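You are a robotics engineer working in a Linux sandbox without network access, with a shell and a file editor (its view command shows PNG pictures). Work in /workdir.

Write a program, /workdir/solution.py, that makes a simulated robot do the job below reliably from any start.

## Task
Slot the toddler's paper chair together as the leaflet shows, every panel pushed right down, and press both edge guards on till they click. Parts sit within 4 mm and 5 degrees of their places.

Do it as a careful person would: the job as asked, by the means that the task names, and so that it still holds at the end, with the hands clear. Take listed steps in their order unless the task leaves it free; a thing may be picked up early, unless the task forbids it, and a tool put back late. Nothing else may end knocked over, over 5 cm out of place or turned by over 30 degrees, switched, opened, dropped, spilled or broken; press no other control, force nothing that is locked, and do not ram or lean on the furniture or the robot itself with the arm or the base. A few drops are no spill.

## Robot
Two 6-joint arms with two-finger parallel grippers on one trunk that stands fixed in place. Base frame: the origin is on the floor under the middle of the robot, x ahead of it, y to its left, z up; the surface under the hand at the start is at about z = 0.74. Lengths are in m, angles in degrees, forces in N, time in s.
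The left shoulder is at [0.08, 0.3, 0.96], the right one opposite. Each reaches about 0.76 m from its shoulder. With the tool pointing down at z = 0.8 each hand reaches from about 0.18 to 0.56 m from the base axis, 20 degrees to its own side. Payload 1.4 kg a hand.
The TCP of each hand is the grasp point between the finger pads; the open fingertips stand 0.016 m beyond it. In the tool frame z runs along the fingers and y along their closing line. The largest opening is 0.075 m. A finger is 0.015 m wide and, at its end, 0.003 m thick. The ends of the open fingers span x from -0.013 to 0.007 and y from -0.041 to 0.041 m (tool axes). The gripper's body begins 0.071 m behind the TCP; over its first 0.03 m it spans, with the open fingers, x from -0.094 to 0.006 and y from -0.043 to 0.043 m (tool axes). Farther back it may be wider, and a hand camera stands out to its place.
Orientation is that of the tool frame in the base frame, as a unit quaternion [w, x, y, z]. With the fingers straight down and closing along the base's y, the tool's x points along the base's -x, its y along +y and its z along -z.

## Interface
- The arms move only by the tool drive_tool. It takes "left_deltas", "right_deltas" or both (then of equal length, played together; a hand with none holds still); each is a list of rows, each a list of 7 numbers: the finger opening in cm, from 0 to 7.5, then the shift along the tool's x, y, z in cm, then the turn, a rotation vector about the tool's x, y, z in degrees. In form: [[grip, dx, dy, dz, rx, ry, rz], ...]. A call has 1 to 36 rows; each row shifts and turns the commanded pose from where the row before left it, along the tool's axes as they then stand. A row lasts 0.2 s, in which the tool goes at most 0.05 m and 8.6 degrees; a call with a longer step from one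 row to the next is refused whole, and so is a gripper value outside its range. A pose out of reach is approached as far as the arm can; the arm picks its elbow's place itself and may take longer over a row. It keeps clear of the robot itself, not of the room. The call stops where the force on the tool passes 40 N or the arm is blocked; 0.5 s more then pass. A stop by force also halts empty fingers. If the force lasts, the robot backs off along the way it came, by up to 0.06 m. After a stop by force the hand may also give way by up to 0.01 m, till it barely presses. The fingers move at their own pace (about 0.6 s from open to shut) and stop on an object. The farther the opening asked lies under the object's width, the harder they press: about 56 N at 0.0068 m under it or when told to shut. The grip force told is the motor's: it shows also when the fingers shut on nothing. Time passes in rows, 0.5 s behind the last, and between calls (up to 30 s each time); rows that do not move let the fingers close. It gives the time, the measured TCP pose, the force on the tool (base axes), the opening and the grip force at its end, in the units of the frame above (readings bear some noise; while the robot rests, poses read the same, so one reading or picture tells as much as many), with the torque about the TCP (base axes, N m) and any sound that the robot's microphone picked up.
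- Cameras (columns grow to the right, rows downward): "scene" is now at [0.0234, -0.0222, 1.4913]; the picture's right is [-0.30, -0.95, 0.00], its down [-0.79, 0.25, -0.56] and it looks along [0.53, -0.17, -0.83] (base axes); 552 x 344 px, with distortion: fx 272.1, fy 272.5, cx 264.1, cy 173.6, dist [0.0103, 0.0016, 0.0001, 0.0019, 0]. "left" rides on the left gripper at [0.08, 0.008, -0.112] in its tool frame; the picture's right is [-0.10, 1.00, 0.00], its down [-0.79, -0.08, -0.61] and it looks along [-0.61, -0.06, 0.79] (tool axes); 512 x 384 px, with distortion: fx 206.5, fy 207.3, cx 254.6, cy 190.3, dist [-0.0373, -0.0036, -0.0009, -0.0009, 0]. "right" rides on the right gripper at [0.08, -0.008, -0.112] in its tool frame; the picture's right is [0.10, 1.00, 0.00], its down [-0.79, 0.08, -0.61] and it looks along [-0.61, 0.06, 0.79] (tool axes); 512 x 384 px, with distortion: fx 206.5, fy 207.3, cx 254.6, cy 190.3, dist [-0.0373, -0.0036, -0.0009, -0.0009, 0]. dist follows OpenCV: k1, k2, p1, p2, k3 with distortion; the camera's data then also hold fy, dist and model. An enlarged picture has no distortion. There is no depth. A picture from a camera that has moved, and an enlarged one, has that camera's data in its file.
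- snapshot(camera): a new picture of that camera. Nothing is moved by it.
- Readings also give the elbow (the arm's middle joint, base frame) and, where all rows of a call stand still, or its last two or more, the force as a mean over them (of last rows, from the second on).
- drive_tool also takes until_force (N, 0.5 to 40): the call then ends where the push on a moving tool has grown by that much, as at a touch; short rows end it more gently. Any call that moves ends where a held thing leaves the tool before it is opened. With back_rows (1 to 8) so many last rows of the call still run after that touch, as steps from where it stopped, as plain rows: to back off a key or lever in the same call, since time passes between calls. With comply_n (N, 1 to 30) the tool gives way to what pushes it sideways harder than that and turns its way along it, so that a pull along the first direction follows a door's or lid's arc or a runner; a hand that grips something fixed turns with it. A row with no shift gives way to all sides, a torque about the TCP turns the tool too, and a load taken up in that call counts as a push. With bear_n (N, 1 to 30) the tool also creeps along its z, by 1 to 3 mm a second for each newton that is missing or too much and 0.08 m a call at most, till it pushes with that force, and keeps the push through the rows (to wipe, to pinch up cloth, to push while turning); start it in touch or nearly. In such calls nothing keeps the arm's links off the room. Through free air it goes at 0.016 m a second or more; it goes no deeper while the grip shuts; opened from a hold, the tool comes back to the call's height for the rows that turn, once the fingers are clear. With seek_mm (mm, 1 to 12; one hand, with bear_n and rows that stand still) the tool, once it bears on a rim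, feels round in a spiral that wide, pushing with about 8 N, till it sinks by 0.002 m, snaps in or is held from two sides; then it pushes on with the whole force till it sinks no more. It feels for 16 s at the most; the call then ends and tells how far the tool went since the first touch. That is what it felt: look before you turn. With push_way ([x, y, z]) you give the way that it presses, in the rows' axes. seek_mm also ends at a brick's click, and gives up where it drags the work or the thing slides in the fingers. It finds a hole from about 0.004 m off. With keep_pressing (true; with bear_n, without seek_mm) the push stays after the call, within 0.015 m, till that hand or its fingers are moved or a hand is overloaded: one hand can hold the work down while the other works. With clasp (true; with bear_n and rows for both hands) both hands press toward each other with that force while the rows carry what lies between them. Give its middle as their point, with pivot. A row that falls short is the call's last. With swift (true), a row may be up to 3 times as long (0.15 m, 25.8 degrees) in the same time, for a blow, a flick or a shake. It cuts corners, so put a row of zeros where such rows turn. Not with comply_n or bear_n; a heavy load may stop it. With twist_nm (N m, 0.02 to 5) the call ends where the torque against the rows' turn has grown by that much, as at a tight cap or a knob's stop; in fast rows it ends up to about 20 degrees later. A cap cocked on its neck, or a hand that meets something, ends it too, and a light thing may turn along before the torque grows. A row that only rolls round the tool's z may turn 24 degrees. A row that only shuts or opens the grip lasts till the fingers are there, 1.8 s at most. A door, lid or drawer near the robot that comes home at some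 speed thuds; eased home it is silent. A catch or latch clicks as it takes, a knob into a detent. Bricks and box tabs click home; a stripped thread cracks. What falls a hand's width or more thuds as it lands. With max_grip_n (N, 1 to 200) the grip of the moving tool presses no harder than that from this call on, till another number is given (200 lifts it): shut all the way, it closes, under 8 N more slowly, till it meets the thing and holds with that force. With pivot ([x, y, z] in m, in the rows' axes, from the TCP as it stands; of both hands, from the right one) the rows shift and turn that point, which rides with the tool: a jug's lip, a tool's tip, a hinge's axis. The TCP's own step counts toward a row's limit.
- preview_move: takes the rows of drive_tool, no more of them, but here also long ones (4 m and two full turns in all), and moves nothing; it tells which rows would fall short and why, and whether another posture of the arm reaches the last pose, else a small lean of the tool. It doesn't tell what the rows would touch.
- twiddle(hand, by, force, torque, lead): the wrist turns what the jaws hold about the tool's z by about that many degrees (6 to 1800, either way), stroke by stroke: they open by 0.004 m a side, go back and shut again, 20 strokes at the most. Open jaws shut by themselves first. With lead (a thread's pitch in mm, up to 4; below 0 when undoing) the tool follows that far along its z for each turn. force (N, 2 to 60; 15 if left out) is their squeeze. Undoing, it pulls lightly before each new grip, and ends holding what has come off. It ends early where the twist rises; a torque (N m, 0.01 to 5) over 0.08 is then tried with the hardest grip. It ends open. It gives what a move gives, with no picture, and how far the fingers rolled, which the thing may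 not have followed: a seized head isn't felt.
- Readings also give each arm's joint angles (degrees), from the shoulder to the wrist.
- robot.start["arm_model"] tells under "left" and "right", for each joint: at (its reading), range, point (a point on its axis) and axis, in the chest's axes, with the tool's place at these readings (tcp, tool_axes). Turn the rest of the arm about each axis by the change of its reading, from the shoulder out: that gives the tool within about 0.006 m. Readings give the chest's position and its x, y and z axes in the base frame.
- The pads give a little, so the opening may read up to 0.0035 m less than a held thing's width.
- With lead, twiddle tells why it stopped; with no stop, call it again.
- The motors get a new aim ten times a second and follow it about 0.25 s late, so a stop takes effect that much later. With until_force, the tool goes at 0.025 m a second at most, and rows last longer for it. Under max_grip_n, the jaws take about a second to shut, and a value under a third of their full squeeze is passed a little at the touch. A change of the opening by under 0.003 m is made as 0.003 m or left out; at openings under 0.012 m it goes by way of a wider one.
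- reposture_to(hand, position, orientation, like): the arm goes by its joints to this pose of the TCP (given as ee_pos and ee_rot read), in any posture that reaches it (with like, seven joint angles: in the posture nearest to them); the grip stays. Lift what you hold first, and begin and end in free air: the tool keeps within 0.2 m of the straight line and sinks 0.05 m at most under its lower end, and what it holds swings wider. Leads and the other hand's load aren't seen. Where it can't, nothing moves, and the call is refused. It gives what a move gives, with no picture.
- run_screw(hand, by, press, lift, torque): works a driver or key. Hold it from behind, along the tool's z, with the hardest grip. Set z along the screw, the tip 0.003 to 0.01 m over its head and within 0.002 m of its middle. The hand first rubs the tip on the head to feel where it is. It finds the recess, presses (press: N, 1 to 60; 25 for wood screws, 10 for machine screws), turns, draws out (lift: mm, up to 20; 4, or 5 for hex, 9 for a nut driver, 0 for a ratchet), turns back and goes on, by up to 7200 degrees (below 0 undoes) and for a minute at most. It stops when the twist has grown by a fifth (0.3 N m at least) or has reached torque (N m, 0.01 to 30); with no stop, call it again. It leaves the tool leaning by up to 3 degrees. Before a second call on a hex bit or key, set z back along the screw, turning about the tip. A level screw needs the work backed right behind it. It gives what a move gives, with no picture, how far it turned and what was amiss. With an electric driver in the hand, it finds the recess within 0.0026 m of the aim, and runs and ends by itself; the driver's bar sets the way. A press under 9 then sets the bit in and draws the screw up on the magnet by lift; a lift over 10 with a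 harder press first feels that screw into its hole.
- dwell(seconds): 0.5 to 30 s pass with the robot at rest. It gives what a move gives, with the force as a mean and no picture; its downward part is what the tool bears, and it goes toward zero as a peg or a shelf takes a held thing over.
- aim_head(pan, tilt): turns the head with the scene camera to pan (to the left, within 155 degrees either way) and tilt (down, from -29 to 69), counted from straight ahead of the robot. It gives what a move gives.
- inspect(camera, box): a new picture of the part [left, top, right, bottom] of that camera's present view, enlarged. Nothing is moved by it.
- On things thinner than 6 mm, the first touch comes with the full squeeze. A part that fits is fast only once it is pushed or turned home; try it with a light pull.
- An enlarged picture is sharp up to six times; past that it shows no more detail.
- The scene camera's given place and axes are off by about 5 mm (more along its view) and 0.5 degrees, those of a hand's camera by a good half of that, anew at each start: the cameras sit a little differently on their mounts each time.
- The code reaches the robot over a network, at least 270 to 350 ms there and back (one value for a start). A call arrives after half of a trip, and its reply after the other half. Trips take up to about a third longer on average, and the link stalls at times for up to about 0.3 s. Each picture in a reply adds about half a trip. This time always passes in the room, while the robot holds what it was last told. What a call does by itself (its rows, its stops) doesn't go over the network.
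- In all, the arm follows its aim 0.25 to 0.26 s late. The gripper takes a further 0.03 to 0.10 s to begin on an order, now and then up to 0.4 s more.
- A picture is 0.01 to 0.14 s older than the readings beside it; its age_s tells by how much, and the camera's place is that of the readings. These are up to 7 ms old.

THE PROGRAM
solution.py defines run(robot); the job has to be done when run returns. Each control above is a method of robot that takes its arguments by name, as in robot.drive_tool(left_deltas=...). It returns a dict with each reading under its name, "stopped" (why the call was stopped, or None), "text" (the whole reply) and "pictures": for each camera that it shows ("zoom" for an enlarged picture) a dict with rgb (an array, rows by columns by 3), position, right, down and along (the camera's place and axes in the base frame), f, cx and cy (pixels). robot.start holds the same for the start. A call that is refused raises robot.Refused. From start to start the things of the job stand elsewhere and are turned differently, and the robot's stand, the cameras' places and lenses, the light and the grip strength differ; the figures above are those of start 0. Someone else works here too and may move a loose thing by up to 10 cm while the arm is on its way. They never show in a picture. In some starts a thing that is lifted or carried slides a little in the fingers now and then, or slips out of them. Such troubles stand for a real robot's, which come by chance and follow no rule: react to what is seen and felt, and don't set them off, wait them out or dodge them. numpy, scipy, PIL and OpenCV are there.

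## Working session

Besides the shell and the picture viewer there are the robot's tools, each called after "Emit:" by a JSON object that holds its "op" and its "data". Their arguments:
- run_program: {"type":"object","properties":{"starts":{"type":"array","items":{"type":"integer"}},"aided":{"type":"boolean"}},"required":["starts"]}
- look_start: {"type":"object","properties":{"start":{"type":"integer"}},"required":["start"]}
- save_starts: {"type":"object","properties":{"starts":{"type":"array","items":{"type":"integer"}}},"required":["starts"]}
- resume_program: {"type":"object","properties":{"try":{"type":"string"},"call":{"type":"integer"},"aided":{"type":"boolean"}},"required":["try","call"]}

Start 0 reads:
clock: 0.0
left_ee_pos: [0.3982, 0.2992, 0.8836]
left_ee_rot: [-0.001, 0.004, 1.0, 0.003]
left_contact_force: [-0.5, 0.2, -0.5]
left_torque: [0.0, 0.02, 0.02]
left_opening: 0.0749
left_gripper_force: 0.1
left_joint angles: [0.3, 27.2, 0.0, 93.0, 59.9, 90.3, -0.1]
left_elbow: [0.201, 0.299, 1.1952]
right_ee_pos: [0.3971, -0.3018, 0.8834]
right_ee_rot: [-0.003, 0.001, 1.0, -0.002]
right_contact_force: [0.2, -0.6, -0.1]
right_torque: [0.03, -0.02, 0.03]
right_opening: 0.0749
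right_gripper_force: 0.0
right_joint angles: [-0.2, 27.2, 0.0, 93.0, 60.1, 90.2, -0.1]
right_elbow: [0.2009, -0.3001, 1.1951]
chest position: [0.0001, -0.0001, 0.9599]
chest axes: [[1.0, 0.0, 0.0], [0.0, 1.0, 0.0], [0.0, 0.0, 1.0]]
head pan, tilt: [-17.7, 56.1]
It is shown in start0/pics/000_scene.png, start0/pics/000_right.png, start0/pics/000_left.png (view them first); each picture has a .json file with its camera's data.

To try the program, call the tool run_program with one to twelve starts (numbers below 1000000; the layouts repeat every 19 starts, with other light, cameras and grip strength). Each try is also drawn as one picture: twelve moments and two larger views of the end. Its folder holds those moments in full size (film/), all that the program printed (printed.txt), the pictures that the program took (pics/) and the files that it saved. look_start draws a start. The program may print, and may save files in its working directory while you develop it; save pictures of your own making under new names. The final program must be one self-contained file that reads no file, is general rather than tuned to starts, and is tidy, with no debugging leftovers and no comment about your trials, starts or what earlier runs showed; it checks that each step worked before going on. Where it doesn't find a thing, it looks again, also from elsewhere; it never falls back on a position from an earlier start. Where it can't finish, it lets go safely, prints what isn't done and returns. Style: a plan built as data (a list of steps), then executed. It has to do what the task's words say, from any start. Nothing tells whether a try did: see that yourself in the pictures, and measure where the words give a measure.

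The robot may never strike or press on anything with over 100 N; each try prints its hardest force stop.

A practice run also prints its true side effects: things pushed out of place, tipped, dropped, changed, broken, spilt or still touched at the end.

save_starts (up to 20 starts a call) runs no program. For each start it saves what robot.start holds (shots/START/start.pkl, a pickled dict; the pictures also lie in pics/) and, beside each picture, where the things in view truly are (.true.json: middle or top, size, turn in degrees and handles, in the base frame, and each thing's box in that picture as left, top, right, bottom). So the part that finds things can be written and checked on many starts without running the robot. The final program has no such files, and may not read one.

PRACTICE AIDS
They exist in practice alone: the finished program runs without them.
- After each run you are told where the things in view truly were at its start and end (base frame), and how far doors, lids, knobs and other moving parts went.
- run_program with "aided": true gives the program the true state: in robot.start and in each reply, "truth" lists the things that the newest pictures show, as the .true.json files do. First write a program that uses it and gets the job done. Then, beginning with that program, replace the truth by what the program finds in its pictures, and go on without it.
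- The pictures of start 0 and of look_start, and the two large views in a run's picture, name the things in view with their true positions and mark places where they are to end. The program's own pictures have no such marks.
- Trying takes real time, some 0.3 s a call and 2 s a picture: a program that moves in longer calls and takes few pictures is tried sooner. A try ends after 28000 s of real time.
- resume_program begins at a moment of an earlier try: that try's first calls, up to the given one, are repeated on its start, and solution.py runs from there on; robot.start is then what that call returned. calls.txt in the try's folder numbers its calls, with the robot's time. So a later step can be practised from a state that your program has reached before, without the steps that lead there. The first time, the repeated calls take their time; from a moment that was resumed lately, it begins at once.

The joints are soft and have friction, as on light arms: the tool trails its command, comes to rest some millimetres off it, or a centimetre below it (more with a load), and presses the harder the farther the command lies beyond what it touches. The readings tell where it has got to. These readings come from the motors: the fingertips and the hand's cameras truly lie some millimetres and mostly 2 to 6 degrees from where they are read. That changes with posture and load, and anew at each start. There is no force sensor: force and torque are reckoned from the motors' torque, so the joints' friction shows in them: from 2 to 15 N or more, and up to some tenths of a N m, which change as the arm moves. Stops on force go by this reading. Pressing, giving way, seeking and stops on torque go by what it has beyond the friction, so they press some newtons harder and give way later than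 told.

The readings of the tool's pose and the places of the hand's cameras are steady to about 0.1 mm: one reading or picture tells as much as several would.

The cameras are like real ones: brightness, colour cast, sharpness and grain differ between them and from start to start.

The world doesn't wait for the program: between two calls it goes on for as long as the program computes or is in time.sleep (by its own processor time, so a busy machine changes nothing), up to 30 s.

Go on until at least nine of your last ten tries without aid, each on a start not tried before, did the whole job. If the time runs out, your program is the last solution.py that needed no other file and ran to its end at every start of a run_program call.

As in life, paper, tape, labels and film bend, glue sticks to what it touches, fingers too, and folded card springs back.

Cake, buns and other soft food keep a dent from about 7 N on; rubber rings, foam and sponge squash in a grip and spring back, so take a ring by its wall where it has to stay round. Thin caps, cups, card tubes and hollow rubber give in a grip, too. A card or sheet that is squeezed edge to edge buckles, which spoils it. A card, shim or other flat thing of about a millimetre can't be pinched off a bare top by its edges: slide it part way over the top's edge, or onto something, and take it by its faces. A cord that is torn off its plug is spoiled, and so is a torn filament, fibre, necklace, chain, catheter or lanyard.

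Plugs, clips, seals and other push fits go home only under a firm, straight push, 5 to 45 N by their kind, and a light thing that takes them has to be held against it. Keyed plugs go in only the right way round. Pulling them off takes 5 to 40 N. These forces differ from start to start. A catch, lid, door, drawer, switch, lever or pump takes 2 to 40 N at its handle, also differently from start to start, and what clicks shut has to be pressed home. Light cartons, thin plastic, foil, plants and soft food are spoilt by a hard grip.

```bash
cd /workdir; ls -laR . | head -50; cat start0/pics/*.json; nproc; free -g; python3 -V
```

```text
.:
total 16
drwxr-xr-x  4 agent agent 4096 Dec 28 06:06 .
drwxr-xr-x 22 root  root  4096 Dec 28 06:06 ..
drwxr-xr-x  2 agent agent 4096 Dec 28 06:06 pics
drwxr-xr-x  3 agent agent 4096 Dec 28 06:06 start0

./pics:
total 8
drwxr-xr-x 2 agent agent 4096 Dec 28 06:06 .
drwxr-xr-x 4 agent agent 4096 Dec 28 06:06 ..

./start0:
total 12
drwxr-xr-x 3 agent agent 4096 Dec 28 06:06 .
drwxr-xr-x 4 agent agent 4096 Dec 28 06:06 ..
drwxr-xr-x 2 agent agent 4096 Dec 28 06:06 pics

./start0/pics:
total 764
drwxr-xr-x 2 agent agent   4096 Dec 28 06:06 .
drwxr-xr-x 3 agent agent   4096 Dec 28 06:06 ..
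-rw-r--r-- 1 agent agent    276 Jan  1  1970 000_left.json
-rw-r--r-- 1 agent agent 260276 Jan  1  1970 000_left.png
-rw-r--r-- 1 agent agent    281 Jan  1  1970 000_right.json
-rw-r--r-- 1 agent agent 246981 Jan  1  1970 000_right.png
-rw-r--r-- 1 agent agent    276 Jan  1  1970 000_scene.json
-rw-r--r-- 1 agent agent 247234 Jan  1  1970 000_scene.png
{"position": [0.3185, 0.3065, 0.9958], "right": [0.103, 0.9947, 0.004], "down": [0.787, -0.0839, 0.6112], "along": [0.6083, -0.0598, -0.7914], "f": 206.5, "cx": 254.6, "cy": 190.3, "fy": 207.3, "dist": [-0.0373, -0.0036, -0.0009, -0.0009, 0], "model": "radial", "age_s": 0.02}{"position": [0.3174, -0.3079, 0.9957], "right": [-0.0963, 0.9953, -0.0035], "down": [0.7906, 0.0786, 0.6073], "along": [0.6047, 0.0557, -0.7945], "f": 206.5, "cx": 254.6, "cy": 190.3, "fy": 207.3, "dist": [-0.0373, -0.0036, -0.0009, -0.0009, 0], "model": "radial", "age_s": 0.049}{"position": [0.0234, -0.0222, 1.4913], "right": [-0.3036, -0.9528, 0.0], "down": [-0.7909, 0.252, -0.5576], "along": [0.5313, -0.1693, -0.8301], "f": 272.1, "cx": 264.1, "cy": 173.6, "fy": 272.5, "dist": [0.0103, 0.0016, 0.0001, 0.0019, 0], "model": "radial", "age_s": 0.034}2
               total        used        free      shared  buff/cache   available
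Mem:               3           0           3           0           0           3
Swap:              0           0           0
Python 3.13.15
```

View /workdir/start0/pics/000_scene.png

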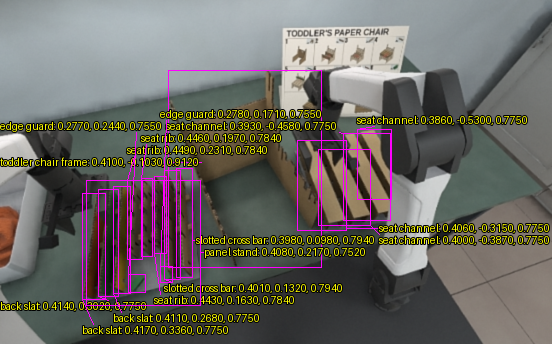

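View /workdir/start0/pics/000_right.png

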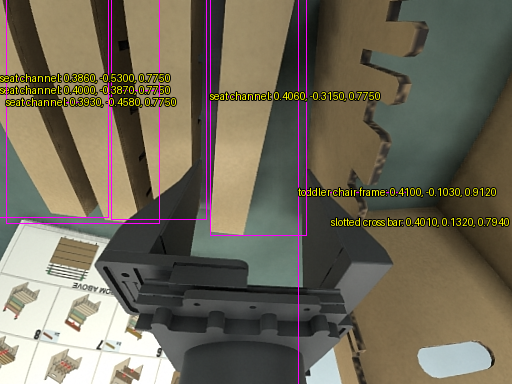

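View /workdir/start0/pics/000_left.png

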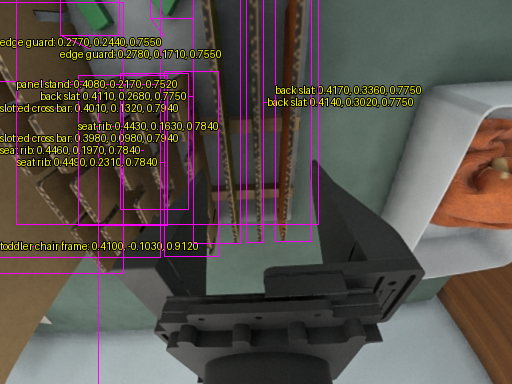

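Emit:
{"op": "save_starts", "data": {"starts": [0,1,2,3,4,5,6,7,8,9,10,11,12,13,14,15,16,17,18]}}

```text
shots/0: start.pkl, pics/000_scene.true.json, pics/000_right.true.json, pics/000_left.true.json
shots/1: start.pkl, pics/000_scene.true.json, pics/000_right.true.json, pics/000_left.true.json
shots/2: start.pkl, pics/000_scene.true.json, pics/000_right.true.json, pics/000_left.true.json
shots/3: start.pkl, pics/000_scene.true.json, pics/000_right.true.json, pics/000_left.true.json
shots/4: start.pkl, pics/000_scene.true.json, pics/000_right.true.json, pics/000_left.true.json
shots/5: start.pkl, pics/000_scene.true.json, pics/000_right.true.json, pics/000_left.true.json
shots/6: start.pkl, pics/000_scene.true.json, pics/000_right.true.json, pics/000_left.true.json
shots/7: start.pkl, pics/000_scene.true.json, pics/000_right.true.json, pics/000_left.true.json
shots/8: start.pkl, pics/000_scene.true.json, pics/000_right.true.json, pics/000_left.true.json
shots/9: start.pkl, pics/000_scene.true.json, pics/000_right.true.json, pics/000_left.true.json
shots/10: start.pkl, pics/000_scene.true.json, pics/000_right.true.json, pics/000_left.true.json
shots/11: start.pkl, pics/000_scene.true.json, pics/000_right.true.json, pics/000_left.true.json
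shots/12: start.pkl, pics/000_scene.true.json, pics/000_right.true.json, pics/000_left.true.json
shots/13: start.pkl, pics/000_scene.true.json, pics/000_right.true.json, pics/000_left.true.json
shots/14: start.pkl, pics/000_scene.true.json, pics/000_right.true.json, pics/000_left.true.json
shots/15: start.pkl, pics/000_scene.true.json, pics/000_right.true.json, pics/000_left.true.json
shots/16: start.pkl, pics/000_scene.true.json, pics/000_right.true.json, pics/000_left.true.json
shots/17: start.pkl, pics/000_scene.true.json, pics/000_right.true.json, pics/000_left.true.json
shots/18: start.pkl, pics/000_scene.true.json, pics/000_right.true.json, pics/000_left.true.json
```

Emit:
{"op": "look_start", "data": {"start": 1}}

```text
clock: 0.0
left_ee_pos: [0.3976, 0.299, 0.8832]
left_ee_rot: [-0.001, 0.003, 1.0, 0.002]
left_contact_force: [-0.1, -0.1, -0.3]
left_torque: [-0.01, 0.01, -0.02]
left_opening: 0.075
left_gripper_force: 0.1
left_joint angles: [0.3, 27.1, 0.0, 93.2, 59.9, 90.2, -0.1]
left_elbow: [0.2, 0.2988, 1.195]
right_ee_pos: [0.398, -0.3017, 0.8833]
right_ee_rot: [-0.002, 0.001, 1.0, -0.003]
right_contact_force: [0.9, -0.1, 0.5]
right_torque: [-0.03, -0.01, -0.01]
right_opening: 0.075
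right_gripper_force: 0.1
right_joint angles: [-0.2, 27.2, 0.0, 93.0, 60.0, 90.3, -0.1]
right_elbow: [0.2009, -0.3, 1.195]
chest position: [-0.0001, 0.0, 0.96]
chest axes: [[1.0, 0.0, 0.0], [0.0, 1.0, 0.0], [0.0, 0.0, 1.0]]
head pan, tilt: [-2.4, 57.3]
pictures: runs/002_start1/pics/000_scene.png, runs/002_start1/pics/000_right.png, runs/002_start1/pics/000_left.png
```

```bash
cd /workdir; ls -R shots/0 runs; cat shots/0/pics/000_scene.true.json; echo; python3 -c "
import pickle
s=pickle.load(open('shots/0/start.pkl','rb'))
for k,v in s.items():
    if k=='pictures':
        for c,p in v.items(): print(c,{a:(b if a!='rgb' else b.shape) for a,b in p.items()})
    else: print(k,':',v)
"; pip list 2>/dev/null
```

```text
runs:
002_start1

runs/002_start1:
pics

runs/002_start1/pics:
000_left.json
000_left.png
000_right.json
000_right.png
000_scene.json
000_scene.png

shots/0:
pics
start.pkl

shots/0/pics:
000_left.json
000_left.png
000_left.true.json
000_right.json
000_right.png
000_right.true.json
000_scene.json
000_scene.png
000_scene.true.json
{"time_s": 0.0, "things": [{"name": "toddler chair frame", "centre": [0.41, -0.103, 0.912], "size": [0.246, 0.297, 0.344], "yaw": -81.0, "tilt": 0, "foot_top_z": [0.74, 1.084], "box": [168, 70, 321, 267]}, {"name": "slotted cross bar", "centre": [0.401, 0.132, 0.794], "size": [0.292, 0.006, 0.09], "yaw": -4.0, "tilt": 0, "foot_top_z": [0.749, 0.839], "box": [164, 170, 180, 279]}, {"name": "slotted cross bar", "centre": [0.398, 0.098, 0.794], "size": [0.292, 0.006, 0.09], "yaw": -4.0, "tilt": 0, "foot_top_z": [0.749, 0.839], "box": [176, 168, 192, 277]}, {"name": "seat rib", "centre": [0.449, 0.231, 0.784], "size": [0.216, 0.006, 0.07], "yaw": -4.0, "tilt": 0, "foot_top_z": [0.749, 0.819], "box": [127, 180, 142, 259]}, {"name": "seat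 rib", "centre": [0.446, 0.197, 0.784], "size": [0.216, 0.006, 0.07], "yaw": -4.0, "tilt": 0, "foot_top_z": [0.749, 0.819], "box": [141, 178, 152, 256]}, {"name": "seat rib", "centre": [0.443, 0.163, 0.784], "size": [0.216, 0.006, 0.07], "yaw": -4.0, "tilt": 0, "foot_top_z": [0.749, 0.819], "box": [154, 176, 166, 253]}, {"name": "back slat", "centre": [0.414, 0.302, 0.775], "size": [0.292, 0.006, 0.052], "yaw": -4.0, "tilt": 0, "foot_top_z": [0.749, 0.801], "box": [98, 189, 118, 296]}, {"name": "back slat", "centre": [0.411, 0.268, 0.775], "size": [0.292, 0.006, 0.052], "yaw": -4.0, "tilt": 0, "foot_top_z": [0.749, 0.801], "box": [113, 186, 130, 293]}, {"name": "back slat", "centre": [0.417, 0.336, 0.775], "size": [0.292, 0.006, 0.052], "yaw": -4.0, "tilt": 0, "foot_top_z": [0.749, 0.801], "box": [82, 193, 105, 299]}, {"name": "seat channel", "centre": [0.406, -0.315, 0.775], "size": [0.292, 0.048, 0.053], "yaw": -5.0, "tilt": 0, "foot_top_z": [0.749, 0.802], "box": [297, 140, 346, 230]}, {"name": "seat channel", "centre": [0.4, -0.387, 0.775], "size": [0.292, 0.048, 0.053], "yaw": -5.0, "tilt": 0, "foot_top_z": [0.749, 0.802], "box": [318, 149, 370, 225]}, {"name": "seat channel", "centre": [0.393, -0.458, 0.775], "size": [0.292, 0.048, 0.053], "yaw": -5.0, "tilt": 0, "foot_top_z": [0.749, 0.802], "box": [343, 133, 390, 220]}, {"name": "seat channel", "centre": [0.386, -0.53, 0.775], "size": [0.292, 0.048, 0.053], "yaw": -5.0, "tilt": 0, "foot_top_z": [0.749, 0.802], "box": [357, 129, 391, 199]}, {"name": "edge guard", "centre": [0.277, 0.244, 0.755], "size": [0.013, 0.036, 0.017], "yaw": 25.0, "tilt": 90, "foot_top_z": [0.749, 0.762], "box": [128, 274, 145, 292]}, {"name": "edge guard", "centre": [0.278, 0.171, 0.755], "size": [0.013, 0.036, 0.017], "yaw": -66.0, "tilt":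 90, "foot_top_z": [0.749, 0.762], "box": [160, 266, 172, 282]}, {"name": "panel stand", "centre": [0.408, 0.217, 0.752], "size": [0.28, 0.31, 0.025], "yaw": -94.0, "tilt": 0, "foot_top_z": [0.74, 0.765], "box": [86, 180, 200, 305]}]}
stopped : None
text : clock: 0.0
left_ee_pos: [0.3982, 0.2992, 0.8836]
left_ee_rot: [-0.001, 0.004, 1.0, 0.003]
left_contact_force: [-0.5, 0.2, -0.5]
left_torque: [0.0, 0.02, 0.02]
left_opening: 0.0749
left_gripper_force: 0.1
left_joint angles: [0.3, 27.2, 0.0, 93.0, 59.9, 90.3, -0.1]
left_elbow: [0.201, 0.299, 1.1952]
right_ee_pos: [0.3971, -0.3018, 0.8834]
right_ee_rot: [-0.003, 0.001, 1.0, -0.002]
right_contact_force: [0.2, -0.6, -0.1]
right_torque: [0.03, -0.02, 0.03]
right_opening: 0.0749
right_gripper_force: 0.0
right_joint angles: [-0.2, 27.2, 0.0, 93.0, 60.1, 90.2, -0.1]
right_elbow: [0.2009, -0.3001, 1.1951]
chest position: [0.0001, -0.0001, 0.9599]
chest axes: [[1.0, 0.0, 0.0], [0.0, 1.0, 0.0], [0.0, 0.0, 1.0]]
head pan, tilt: [-17.7, 56.1]
clock : 0.0
left_ee_pos : [0.3982, 0.2992, 0.8836]
left_ee_rot : [-0.001, 0.004, 1.0, 0.003]
left_contact_force : [-0.5, 0.2, -0.5]
left_torque : [0.0, 0.02, 0.02]
left_opening : 0.0749
left_gripper_force : 0.1
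left_joint angles : [0.3, 27.2, 0.0, 93.0, 59.9, 90.3, -0.1]
left_elbow : [0.201, 0.299, 1.1952]
right_ee_pos : [0.3971, -0.3018, 0.8834]
right_ee_rot : [-0.003, 0.001, 1.0, -0.002]
right_contact_force : [0.2, -0.6, -0.1]
right_torque : [0.03, -0.02, 0.03]
right_opening : 0.0749
right_gripper_force : 0.0
right_joint angles : [-0.2, 27.2, 0.0, 93.0, 60.1, 90.2, -0.1]
right_elbow : [0.2009, -0.3001, 1.1951]
chest position : [0.0001, -0.0001, 0.9599]
chest axes : [[1.0, 0.0, 0.0], [0.0, 1.0, 0.0], [0.0, 0.0, 1.0]]
head pan, tilt : [-17.7, 56.1]
scene {'position': array([ 0.0234, -0.0222,  1.4913]), 'right': array([-0.3036, -0.9528,  0.    ]), 'down': array([-0.7909,  0.252 , -0.5576]), 'along': array([ 0.5313, -0.1693, -0.8301]), 'f': 272.1, 'cx': 264.1, 'cy': 173.6, 'fy': 272.5, 'dist': array([0.0103, 0.0016, 0.0001, 0.0019, 0.    ]), 'model': 'radial', 'age_s': 0.034, 'rgb': (344, 552, 3)}
right {'position': array([ 0.3174, -0.3079,  0.9957]), 'right': array([-0.0963,  0.9953, -0.0035]), 'down': array([0.7906, 0.0786, 0.6073]), 'along': array([ 0.6047,  0.0557, -0.7945]), 'f': 206.5, 'cx': 254.6, 'cy': 190.3, 'fy': 207.3, 'dist': array([-0.0373, -0.0036, -0.0009, -0.0009,  0.    ]), 'model': 'radial', 'age_s': 0.049, 'rgb': (384, 512, 3)}
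left {'position': array([0.3185, 0.3065, 0.9958]), 'right': array([0.103 , 0.9947, 0.004 ]), 'down': array([ 0.787 , -0.0839,  0.6112]), 'along': array([ 0.6083, -0.0598, -0.7914]), 'f': 206.5, 'cx': 254.6, 'cy': 190.3, 'fy': 207.3, 'dist': array([-0.0373, -0.0036, -0.0009, -0.0009,  0.    ]), 'model': 'radial', 'age_s': 0.02, 'rgb': (384, 512, 3)}
arm_model : {'left': {'at': [0.27, 27.16, 0.0, 92.99, 59.93, 90.25, -0.09], 'range': [[-148.0, 173.0], [-88.0, 118.0], [0.0, 0.0], [2.0, 175.0], [-88.0, 88.0], [2.0, 178.0], [-118.0, 118.0]], 'point': [[0.06, 0.3, -0.0409], [0.08, 0.2999, 0.0], [0.08, 0.2999, 0.0], [0.2005, 0.2993, 0.2349], [0.4425, 0.2981, 0.1637], [0.4819, 0.298, 0.0897], [0.4423, 0.2983, 0.0544]], 'axis': [[0.0, 0.0, -1.0], [0.0048, 1.0, 0.0], [0.0, 0.0, 0.0], [0.0048, 1.0, 0.0], [0.0048, 1.0, 0.0], [1.0, -0.0048, -0.0014], [0.0014, -0.0044, 1.0]], 'slides': [False, False, False, False, False, False, False], 'tcp': [0.3982, 0.2992, -0.0765], 'tool_axes': [[-1.0, 0.0063, 0.0014], [0.0063, 1.0, 0.0044], [-0.0014, 0.0044, -1.0]]}, 'right': {'at': [-0.2, 27.2, 0.0, 93.04, 60.13, 90.22, -0.08], 'range': [[-148.0, 173.0], [-88.0, 118.0], [0.0, 0.0], [2.0, 175.0], [-88.0, 88.0], [2.0, 178.0], [-118.0, 118.0]], 'point': [[0.06, -0.3, -0.0409], [0.08, -0.3, 0.0], [0.08, -0.3, 0.0], [0.2007, -0.3005, 0.2348], [0.4426, -0.3013, 0.1633], [0.4816, -0.3015, 0.089], [0.4418, -0.3015, 0.054]], 'axis': [[0.0, 0.0, 1.0], [0.0035, 1.0, 0.0], [0.0, 0.0, 0.0], [0.0035, 1.0, 0.0], [0.0035, 1.0, 0.0], [-1.0, 0.0035, 0.0065], [-0.0065, -0.0039, -1.0]], 'slides': [False, False, False, False, False, False, False], 'tcp': [0.397, -0.3019, -0.0768], 'tool_axes': [[-1.0, 0.0021, 0.0065], [0.0021, 1.0, -0.0039], [-0.0065, -0.0039, -1.0]]}}
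```

View /workdir/runs/002_start1/pics/000_scene.png

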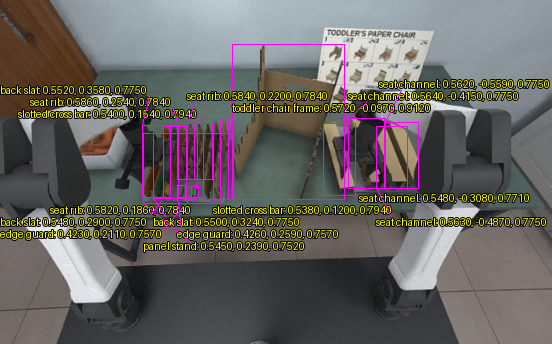

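```bash
cd /workdir; python3 -c "
import json
for s in range(19):
    th={}
    T=json.load(open(f'shots/{s}/pics/000_scene.true.json'))['things']
    print('---',s)
    from collections import defaultdict
    d=defaultdict(list)
    for t in T: d[t['name']].append((t['centre'],t['yaw'],t['tilt'],t['size']))
    for k,v in d.items():
        print(' ',k,v[0][3],[(tuple(a),b,c) for a,b,c,_ in v])
"
python3 -c "
from PIL import Image
ims=[Image.open(f'/workdir/shots/{s}/pics/000_scene.png') for s in range(19)]
for k in range(3):
    W=Image.new('RGB',(552*3,344*3))
    for i,im in enumerate(ims[k*9:k*9+9]): W.paste(im,((i%3)*552,(i//3)*344))
    W.save(f'/workdir/pics/m{k}.png')
"
```

```text
--- 0
  toddler chair frame [0.246, 0.297, 0.344] [((0.41, -0.103, 0.912), -81.0, 0)]
  slotted cross bar [0.292, 0.006, 0.09] [((0.401, 0.132, 0.794), -4.0, 0), ((0.398, 0.098, 0.794), -4.0, 0)]
  seat rib [0.216, 0.006, 0.07] [((0.449, 0.231, 0.784), -4.0, 0), ((0.446, 0.197, 0.784), -4.0, 0), ((0.443, 0.163, 0.784), -4.0, 0)]
  back slat [0.292, 0.006, 0.052] [((0.414, 0.302, 0.775), -4.0, 0), ((0.411, 0.268, 0.775), -4.0, 0), ((0.417, 0.336, 0.775), -4.0, 0)]
  seat channel [0.292, 0.048, 0.053] [((0.406, -0.315, 0.775), -5.0, 0), ((0.4, -0.387, 0.775), -5.0, 0), ((0.393, -0.458, 0.775), -5.0, 0), ((0.386, -0.53, 0.775), -5.0, 0)]
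  edge guard [0.013, 0.036, 0.017] [((0.277, 0.244, 0.755), 25.0, 90), ((0.278, 0.171, 0.755), -66.0, 90)]
  panel stand [0.28, 0.31, 0.025] [((0.408, 0.217, 0.752), -94.0, 0)]
--- 1
  toddler chair frame [0.246, 0.297, 0.344] [((0.572, -0.097, 0.912), -111.0, 0)]
  slotted cross bar [0.292, 0.006, 0.09] [((0.54, 0.154, 0.794), -3.0, 0), ((0.538, 0.12, 0.794), -3.0, 0)]
  seat rib [0.216, 0.006, 0.07] [((0.586, 0.254, 0.784), -3.0, 0), ((0.584, 0.22, 0.784), -3.0, 0), ((0.582, 0.186, 0.784), -3.0, 0)]
  back slat [0.292, 0.006, 0.052] [((0.55, 0.324, 0.775), -3.0, 0), ((0.548, 0.29, 0.775), -3.0, 0), ((0.552, 0.358, 0.775), -3.0, 0)]
  seat channel [0.292, 0.048, 0.053] [((0.548, -0.308, 0.771), 2.0, 12), ((0.564, -0.415, 0.775), -1.0, 0), ((0.563, -0.487, 0.775), -1.0, 0), ((0.562, -0.559, 0.775), -1.0, 0)]
  edge guard [0.013, 0.036, 0.017] [((0.426, 0.259, 0.757), -93.0, 0), ((0.423, 0.211, 0.757), -93.0, 0)]
  panel stand [0.28, 0.31, 0.025] [((0.545, 0.239, 0.752), -93.0, 0)]
--- 2
  toddler chair frame [0.246, 0.297, 0.344] [((0.413, -0.021, 0.912), -81.0, 0)]
  slotted cross bar [0.292, 0.006, 0.09] [((0.389, 0.244, 0.794), -10.0, 0), ((0.384, 0.21, 0.794), -10.0, 0)]
  seat rib [0.216, 0.006, 0.07] [((0.446, 0.337, 0.784), -10.0, 0), ((0.441, 0.304, 0.784), -10.0, 0), ((0.435, 0.27, 0.784), -10.0, 0)]
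  back slat [0.292, 0.006, 0.052] [((0.419, 0.411, 0.775), -10.0, 0), ((0.413, 0.377, 0.775), -10.0, 0), ((0.425, 0.444, 0.775), -10.0, 0)]
  seat channel [0.292, 0.048, 0.053] [((0.4, -0.22, 0.775), -1.0, 0), ((0.399, -0.292, 0.775), -1.0, 0), ((0.398, -0.364, 0.775), -1.0, 0), ((0.398, -0.453, 0.775), 177.0, 0)]
  edge guard [0.013, 0.036, 0.017] [((0.288, 0.361, 0.757), -100.0, 0), ((0.271, 0.298, 0.755), -99.0, 90)]
  panel stand [0.28, 0.31, 0.025] [((0.404, 0.327, 0.752), -100.0, 0)]
--- 3
  toddler chair frame [0.246, 0.297, 0.344] [((0.374, 0.083, 0.912), -83.0, 0)]
  slotted cross bar [0.292, 0.006, 0.09] [((0.364, 0.33, 0.794), -2.0, 0), ((0.363, 0.296, 0.794), -2.0, 0)]
  seat rib [0.216, 0.006, 0.07] [((0.406, 0.431, 0.784), -2.0, 0), ((0.405, 0.397, 0.784), -2.0, 0), ((0.404, 0.363, 0.784), -2.0, 0)]
  back slat [0.292, 0.006, 0.052] [((0.368, 0.5, 0.775), -2.0, 0), ((0.367, 0.466, 0.775), -2.0, 0), ((0.369, 0.534, 0.775), -2.0, 0)]
  seat channel [0.292, 0.048, 0.053] [((0.379, -0.115, 0.775), 0.0, 0), ((0.379, -0.187, 0.775), 0.0, 0), ((0.379, -0.259, 0.775), 0.0, 0), ((0.379, -0.331, 0.775), 0.0, 0)]
  edge guard [0.013, 0.036, 0.017] [((0.236, 0.43, 0.755), -98.0, 90), ((0.245, 0.383, 0.757), -92.0, 0)]
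  seat board [0.28, 0.31, 0.009] [((0.379, -0.223, 0.744), -90.0, 0)]
--- 4
  toddler chair frame [0.246, 0.297, 0.344] [((0.441, -0.021, 0.912), -97.0, 0)]
  slotted cross bar [0.292, 0.006, 0.09] [((0.418, 0.231, 0.794), 10.0, 0), ((0.424, 0.197, 0.794), 10.0, 0)]
  seat rib [0.216, 0.006, 0.07] [((0.44, 0.338, 0.784), 10.0, 0), ((0.446, 0.304, 0.784), 10.0, 0), ((0.452, 0.271, 0.784), 10.0, 0)]
  back slat [0.292, 0.006, 0.052] [((0.389, 0.398, 0.775), 10.0, 0), ((0.395, 0.365, 0.775), 10.0, 0), ((0.383, 0.431, 0.775), 10.0, 0)]
  seat channel [0.292, 0.048, 0.053] [((0.416, -0.232, 0.775), -9.0, 0), ((0.405, -0.303, 0.775), -9.0, 0), ((0.343, -0.363, 0.775), -8.0, 0), ((0.396, -0.486, 0.771), 172.0, 12)]
  edge guard [0.013, 0.036, 0.017] [((0.283, 0.306, 0.757), -80.0, 0), ((0.28, 0.255, 0.755), 122.0, 90)]
  panel stand [0.28, 0.31, 0.025] [((0.403, 0.314, 0.752), -80.0, 0)]
--- 5
  toddler chair frame [0.246, 0.297, 0.344] [((0.481, 0.047, 0.912), -91.0, 0)]
  slotted cross bar [0.292, 0.006, 0.09] [((0.474, 0.299, 0.794), -14.0, 0), ((0.466, 0.266, 0.794), -14.0, 0)]
  seat rib [0.216, 0.006, 0.07] [((0.537, 0.388, 0.784), -14.0, 0), ((0.529, 0.355, 0.784), -14.0, 0), ((0.521, 0.322, 0.784), -14.0, 0)]
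  back slat [0.292, 0.006, 0.052] [((0.514, 0.464, 0.775), -14.0, 0), ((0.506, 0.431, 0.775), -14.0, 0), ((0.522, 0.497, 0.775), -14.0, 0)]
  seat channel [0.292, 0.048, 0.053] [((0.479, -0.132, 0.771), 5.0, 12), ((0.49, -0.249, 0.775), 0.0, 0), ((0.49, -0.321, 0.775), 0.0, 0), ((0.475, -0.438, 0.774), -22.0, 6)]
  edge guard [0.013, 0.036, 0.017] [((0.361, 0.424, 0.755), -159.0, 90), ((0.369, 0.375, 0.757), -104.0, 0)]
  seat board [0.28, 0.31, 0.009] [((0.49, -0.285, 0.744), -90.0, 0)]
--- 6
  toddler chair frame [0.246, 0.297, 0.344] [((0.471, 0.028, 0.912), -87.0, 0)]
  slotted cross bar [0.292, 0.006, 0.09] [((0.447, 0.246, 0.794), 5.0, 0), ((0.45, 0.212, 0.794), 5.0, 0)]
  seat rib [0.216, 0.006, 0.07] [((0.477, 0.351, 0.784), 5.0, 0), ((0.481, 0.317, 0.784), 5.0, 0), ((0.484, 0.283, 0.784), 5.0, 0)]
  back slat [0.292, 0.006, 0.052] [((0.431, 0.415, 0.775), 5.0, 0), ((0.435, 0.381, 0.775), 5.0, 0), ((0.428, 0.449, 0.775), 5.0, 0)]
  seat channel [0.292, 0.048, 0.053] [((0.41, -0.177, 0.771), 176.0, 12), ((0.456, -0.295, 0.775), -4.0, 0), ((0.451, -0.367, 0.775), -4.0, 0), ((0.446, -0.439, 0.775), -4.0, 0)]
  edge guard [0.013, 0.036, 0.017] [((0.319, 0.333, 0.757), -85.0, 0), ((0.323, 0.285, 0.757), -85.0, 0)]
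  panel stand [0.28, 0.31, 0.025] [((0.439, 0.331, 0.752), -85.0, 0)]
--- 7
  toddler chair frame [0.246, 0.297, 0.344] [((0.448, -0.05, 0.912), -92.0, 0)]
  slotted cross bar [0.292, 0.006, 0.09] [((0.44, 0.18, 0.794), 0.0, 0), ((0.44, 0.146, 0.794), 0.0, 0)]
  seat rib [0.216, 0.006, 0.07] [((0.48, 0.282, 0.784), 0.0, 0), ((0.48, 0.248, 0.784), 0.0, 0), ((0.48, 0.214, 0.784), 0.0, 0)]
  back slat [0.292, 0.006, 0.052] [((0.44, 0.35, 0.775), 0.0, 0), ((0.44, 0.316, 0.775), 0.0, 0), ((0.44, 0.384, 0.775), 0.0, 0)]
  seat channel [0.292, 0.048, 0.053] [((0.425, -0.264, 0.775), 4.0, 0), ((0.43, -0.336, 0.775), 4.0, 0), ((0.436, -0.408, 0.775), 4.0, 0), ((0.408, -0.526, 0.774), -154.0, 6)]
  edge guard [0.013, 0.036, 0.017] [((0.32, 0.278, 0.757), -90.0, 0), ((0.294, 0.21, 0.755), 171.0, 90)]
  panel stand [0.28, 0.31, 0.025] [((0.44, 0.265, 0.752), -90.0, 0)]
--- 8
  toddler chair frame [0.246, 0.297, 0.344] [((0.421, 0.05, 0.912), -86.0, 0)]
  slotted cross bar [0.292, 0.006, 0.09] [((0.384, 0.282, 0.794), 2.0, 0), ((0.385, 0.248, 0.794), 2.0, 0)]
  seat rib [0.216, 0.006, 0.07] [((0.419, 0.386, 0.784), 2.0, 0), ((0.421, 0.352, 0.784), 2.0, 0), ((0.422, 0.318, 0.784), 2.0, 0)]
  back slat [0.292, 0.006, 0.052] [((0.376, 0.452, 0.775), 2.0, 0), ((0.378, 0.418, 0.775), 2.0, 0), ((0.375, 0.486, 0.775), 2.0, 0)]
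  seat channel [0.292, 0.048, 0.053] [((0.391, -0.141, 0.775), 3.0, 0), ((0.395, -0.213, 0.775), 3.0, 0), ((0.399, -0.285, 0.775), 3.0, 0), ((0.403, -0.357, 0.775), 3.0, 0)]
  edge guard [0.013, 0.036, 0.017] [((0.26, 0.375, 0.757), -88.0, 0), ((0.262, 0.327, 0.757), -88.0, 0)]
  seat board [0.28, 0.31, 0.009] [((0.397, -0.249, 0.744), -87.0, 0)]
--- 9
  toddler chair frame [0.246, 0.297, 0.344] [((0.566, -0.082, 0.912), -89.0, 0)]
  slotted cross bar [0.292, 0.006, 0.09] [((0.528, 0.141, 0.794), 2.0, 0), ((0.528, 0.107, 0.794), 2.0, 0)]
  seat rib [0.216, 0.006, 0.07] [((0.565, 0.244, 0.784), 2.0, 0), ((0.566, 0.21, 0.784), 2.0, 0), ((0.567, 0.176, 0.784), 2.0, 0)]
  back slat [0.292, 0.006, 0.052] [((0.523, 0.311, 0.775), 2.0, 0), ((0.524, 0.277, 0.775), 2.0, 0), ((0.522, 0.345, 0.775), 2.0, 0)]
  seat channel [0.292, 0.048, 0.053] [((0.569, -0.341, 0.775), -9.0, 0), ((0.558, -0.412, 0.775), -9.0, 0), ((0.547, -0.483, 0.775), -9.0, 0), ((0.536, -0.554, 0.775), -9.0, 0)]
  edge guard [0.013, 0.036, 0.017] [((0.405, 0.235, 0.757), -88.0, 0), ((0.394, 0.184, 0.755), -128.0, 90)]
  panel stand [0.28, 0.31, 0.025] [((0.525, 0.226, 0.752), -88.0, 0)]
--- 10
  toddler chair frame [0.246, 0.297, 0.344] [((0.428, -0.059, 0.912), -88.0, 0)]
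  slotted cross bar [0.292, 0.006, 0.09] [((0.374, 0.181, 0.794), -8.0, 0), ((0.369, 0.147, 0.794), -8.0, 0)]
  seat rib [0.216, 0.006, 0.07] [((0.428, 0.276, 0.784), -8.0, 0), ((0.423, 0.242, 0.784), -8.0, 0), ((0.419, 0.209, 0.784), -8.0, 0)]
  back slat [0.292, 0.006, 0.052] [((0.398, 0.349, 0.775), -8.0, 0), ((0.393, 0.315, 0.775), -8.0, 0), ((0.403, 0.383, 0.775), -8.0, 0)]
  seat channel [0.292, 0.048, 0.053] [((0.403, -0.249, 0.775), 3.0, 0), ((0.408, -0.321, 0.775), 3.0, 0), ((0.412, -0.393, 0.775), 3.0, 0), ((0.417, -0.464, 0.775), 3.0, 0)]
  edge guard [0.013, 0.036, 0.017] [((0.233, 0.283, 0.755), 169.0, 90), ((0.262, 0.247, 0.757), -98.0, 0)]
  panel stand [0.28, 0.31, 0.025] [((0.386, 0.265, 0.752), -98.0, 0)]
--- 11
  toddler chair frame [0.246, 0.297, 0.344] [((0.492, -0.004, 0.912), -87.0, 0)]
  slotted cross bar [0.292, 0.006, 0.09] [((0.441, 0.235, 0.794), -4.0, 0), ((0.438, 0.201, 0.794), -4.0, 0)]
  seat rib [0.216, 0.006, 0.07] [((0.487, 0.334, 0.784), -4.0, 0), ((0.485, 0.3, 0.784), -4.0, 0), ((0.483, 0.266, 0.784), -4.0, 0)]
  back slat [0.292, 0.006, 0.052] [((0.452, 0.404, 0.775), -4.0, 0), ((0.449, 0.37, 0.775), -4.0, 0), ((0.454, 0.438, 0.775), -4.0, 0)]
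  seat channel [0.292, 0.048, 0.053] [((0.459, -0.224, 0.775), -1.0, 0), ((0.457, -0.296, 0.775), -1.0, 0), ((0.455, -0.368, 0.775), -1.0, 0), ((0.454, -0.44, 0.775), -1.0, 0)]
  edge guard [0.013, 0.036, 0.017] [((0.327, 0.34, 0.757), -94.0, 0), ((0.324, 0.292, 0.757), -94.0, 0)]
  panel stand [0.28, 0.31, 0.025] [((0.446, 0.319, 0.752), -94.0, 0)]
--- 12
  toddler chair frame [0.246, 0.297, 0.344] [((0.414, 0.015, 0.912), -99.0, 0)]
  slotted cross bar [0.292, 0.006, 0.09] [((0.381, 0.25, 0.794), -3.0, 0), ((0.379, 0.216, 0.794), -3.0, 0)]
  seat rib [0.216, 0.006, 0.07] [((0.426, 0.35, 0.784), -3.0, 0), ((0.424, 0.316, 0.784), -3.0, 0), ((0.423, 0.282, 0.784), -3.0, 0)]
  back slat [0.292, 0.006, 0.052] [((0.389, 0.419, 0.775), -3.0, 0), ((0.387, 0.385, 0.775), -3.0, 0), ((0.39, 0.453, 0.775), -3.0, 0)]
  seat channel [0.292, 0.048, 0.053] [((0.346, -0.188, 0.771), -6.0, 12), ((0.399, -0.301, 0.775), 2.0, 0), ((0.401, -0.373, 0.775), 2.0, 0), ((0.403, -0.445, 0.775), 2.0, 0)]
  edge guard [0.013, 0.036, 0.017] [((0.266, 0.353, 0.757), -93.0, 0), ((0.263, 0.305, 0.757), -93.0, 0)]
  panel stand [0.28, 0.31, 0.025] [((0.385, 0.334, 0.752), -93.0, 0)]
--- 13
  toddler chair frame [0.246, 0.297, 0.344] [((0.48, 0.081, 0.912), -99.0, 0)]
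  slotted cross bar [0.292, 0.006, 0.09] [((0.501, 0.329, 0.794), -6.0, 0), ((0.497, 0.295, 0.794), -6.0, 0)]
  seat rib [0.216, 0.006, 0.07] [((0.551, 0.426, 0.784), -6.0, 0), ((0.548, 0.392, 0.784), -6.0, 0), ((0.544, 0.359, 0.784), -6.0, 0)]
  back slat [0.292, 0.006, 0.052] [((0.519, 0.498, 0.775), -6.0, 0), ((0.515, 0.464, 0.775), -6.0, 0), ((0.523, 0.532, 0.775), -6.0, 0)]
  seat channel [0.292, 0.048, 0.053] [((0.504, -0.143, 0.775), -6.0, 0), ((0.496, -0.215, 0.775), -6.0, 0), ((0.489, -0.286, 0.775), -6.0, 0), ((0.452, -0.359, 0.775), -8.0, 0)]
  edge guard [0.013, 0.036, 0.017] [((0.392, 0.44, 0.757), -96.0, 0), ((0.361, 0.391, 0.755), 119.0, 90)]
  seat board [0.28, 0.31, 0.009] [((0.492, -0.25, 0.744), -96.0, 0)]
--- 14
  toddler chair frame [0.246, 0.297, 0.344] [((0.496, 0.012, 0.912), -91.0, 0)]
  slotted cross bar [0.292, 0.006, 0.09] [((0.485, 0.243, 0.794), -9.0, 0), ((0.48, 0.21, 0.794), -9.0, 0)]
  seat rib [0.216, 0.006, 0.07] [((0.54, 0.338, 0.784), -9.0, 0), ((0.535, 0.304, 0.784), -9.0, 0), ((0.53, 0.271, 0.784), -9.0, 0)]
  back slat [0.292, 0.006, 0.052] [((0.511, 0.411, 0.775), -9.0, 0), ((0.506, 0.378, 0.775), -9.0, 0), ((0.517, 0.445, 0.775), -9.0, 0)]
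  seat channel [0.292, 0.048, 0.053] [((0.531, -0.22, 0.771), 175.0, 12), ((0.497, -0.322, 0.775), 0.0, 0), ((0.497, -0.394, 0.775), 0.0, 0), ((0.497, -0.466, 0.775), 0.0, 0)]
  edge guard [0.013, 0.036, 0.017] [((0.359, 0.363, 0.755), 88.0, 90), ((0.357, 0.308, 0.755), 80.0, 90)]
  seat board [0.28, 0.31, 0.009] [((0.497, -0.358, 0.744), -90.0, 0)]
--- 15
  toddler chair frame [0.246, 0.297, 0.344] [((0.475, -0.088, 0.912), -97.0, 0)]
  slotted cross bar [0.292, 0.006, 0.09] [((0.461, 0.136, 0.794), 2.0, 0), ((0.463, 0.102, 0.794), 2.0, 0)]
  seat rib [0.216, 0.006, 0.07] [((0.497, 0.24, 0.784), 2.0, 0), ((0.498, 0.206, 0.784), 2.0, 0), ((0.5, 0.172, 0.784), 2.0, 0)]
  back slat [0.292, 0.006, 0.052] [((0.454, 0.306, 0.775), 2.0, 0), ((0.456, 0.272, 0.775), 2.0, 0), ((0.453, 0.34, 0.775), 2.0, 0)]
  seat channel [0.292, 0.048, 0.053] [((0.44, -0.33, 0.775), 6.0, 0), ((0.448, -0.401, 0.775), 6.0, 0), ((0.456, -0.473, 0.775), 6.0, 0), ((0.47, -0.566, 0.775), 19.0, 0)]
  edge guard [0.013, 0.036, 0.017] [((0.337, 0.229, 0.757), -88.0, 0), ((0.339, 0.181, 0.757), -88.0, 0)]
  panel stand [0.28, 0.31, 0.025] [((0.458, 0.221, 0.752), -88.0, 0)]
--- 16
  toddler chair frame [0.246, 0.297, 0.344] [((0.493, 0.143, 0.912), -89.0, 0)]
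  slotted cross bar [0.292, 0.006, 0.09] [((0.514, 0.347, 0.794), -1.0, 0), ((0.513, 0.313, 0.794), -1.0, 0)]
  seat rib [0.216, 0.006, 0.07] [((0.556, 0.448, 0.784), -1.0, 0), ((0.555, 0.414, 0.784), -1.0, 0), ((0.554, 0.38, 0.784), -1.0, 0)]
  back slat [0.292, 0.006, 0.052] [((0.517, 0.517, 0.775), -1.0, 0), ((0.517, 0.483, 0.775), -1.0, 0), ((0.518, 0.551, 0.775), -1.0, 0)]
  seat channel [0.292, 0.048, 0.053] [((0.474, -0.103, 0.771), -173.0, 12), ((0.499, -0.223, 0.775), 1.0, 0), ((0.501, -0.295, 0.775), 1.0, 0), ((0.502, -0.367, 0.775), 1.0, 0)]
  edge guard [0.013, 0.036, 0.017] [((0.416, 0.433, 0.755), 71.0, 90), ((0.368, 0.394, 0.755), -176.0, 90)]
  seat board [0.28, 0.31, 0.009] [((0.5, -0.259, 0.744), -89.0, 0)]
--- 17
  toddler chair frame [0.246, 0.297, 0.344] [((0.444, 0.027, 0.912), -75.0, 0)]
  slotted cross bar [0.292, 0.006, 0.09] [((0.383, 0.307, 0.794), 2.0, 0), ((0.384, 0.273, 0.794), 2.0, 0)]
  seat rib [0.216, 0.006, 0.07] [((0.419, 0.41, 0.784), 2.0, 0), ((0.42, 0.376, 0.784), 2.0, 0), ((0.422, 0.342, 0.784), 2.0, 0)]
  back slat [0.292, 0.006, 0.052] [((0.376, 0.476, 0.775), 2.0, 0), ((0.378, 0.442, 0.775), 2.0, 0), ((0.375, 0.51, 0.775), 2.0, 0)]
  seat channel [0.292, 0.048, 0.053] [((0.407, -0.203, 0.775), -7.0, 0), ((0.398, -0.274, 0.775), -7.0, 0), ((0.39, -0.346, 0.775), -7.0, 0), ((0.381, -0.417, 0.775), -7.0, 0)]
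  edge guard [0.013, 0.036, 0.017] [((0.268, 0.398, 0.755), -91.0, 90), ((0.243, 0.339, 0.755), 10.0, 90)]
  seat board [0.28, 0.31, 0.009] [((0.394, -0.31, 0.744), -97.0, 0)]
--- 18
  toddler chair frame [0.246, 0.297, 0.344] [((0.431, 0.017, 0.912), -96.0, 0)]
  slotted cross bar [0.292, 0.006, 0.09] [((0.461, 0.235, 0.794), -1.0, 0), ((0.46, 0.201, 0.794), -1.0, 0)]
  seat rib [0.216, 0.006, 0.07] [((0.504, 0.336, 0.784), -1.0, 0), ((0.503, 0.302, 0.784), -1.0, 0), ((0.502, 0.268, 0.784), -1.0, 0)]
  back slat [0.292, 0.006, 0.052] [((0.465, 0.405, 0.775), -1.0, 0), ((0.464, 0.371, 0.775), -1.0, 0), ((0.466, 0.439, 0.775), -1.0, 0)]
  seat channel [0.292, 0.048, 0.053] [((0.461, -0.22, 0.775), -4.0, 0), ((0.456, -0.292, 0.775), -4.0, 0), ((0.45, -0.363, 0.775), -4.0, 0), ((0.394, -0.434, 0.775), 175.0, 0)]
  edge guard [0.013, 0.036, 0.017] [((0.344, 0.336, 0.757), -91.0, 0), ((0.329, 0.297, 0.755), 82.0, 90)]
  seat board [0.28, 0.31, 0.009] [((0.453, -0.328, 0.744), -94.0, 0)]
```

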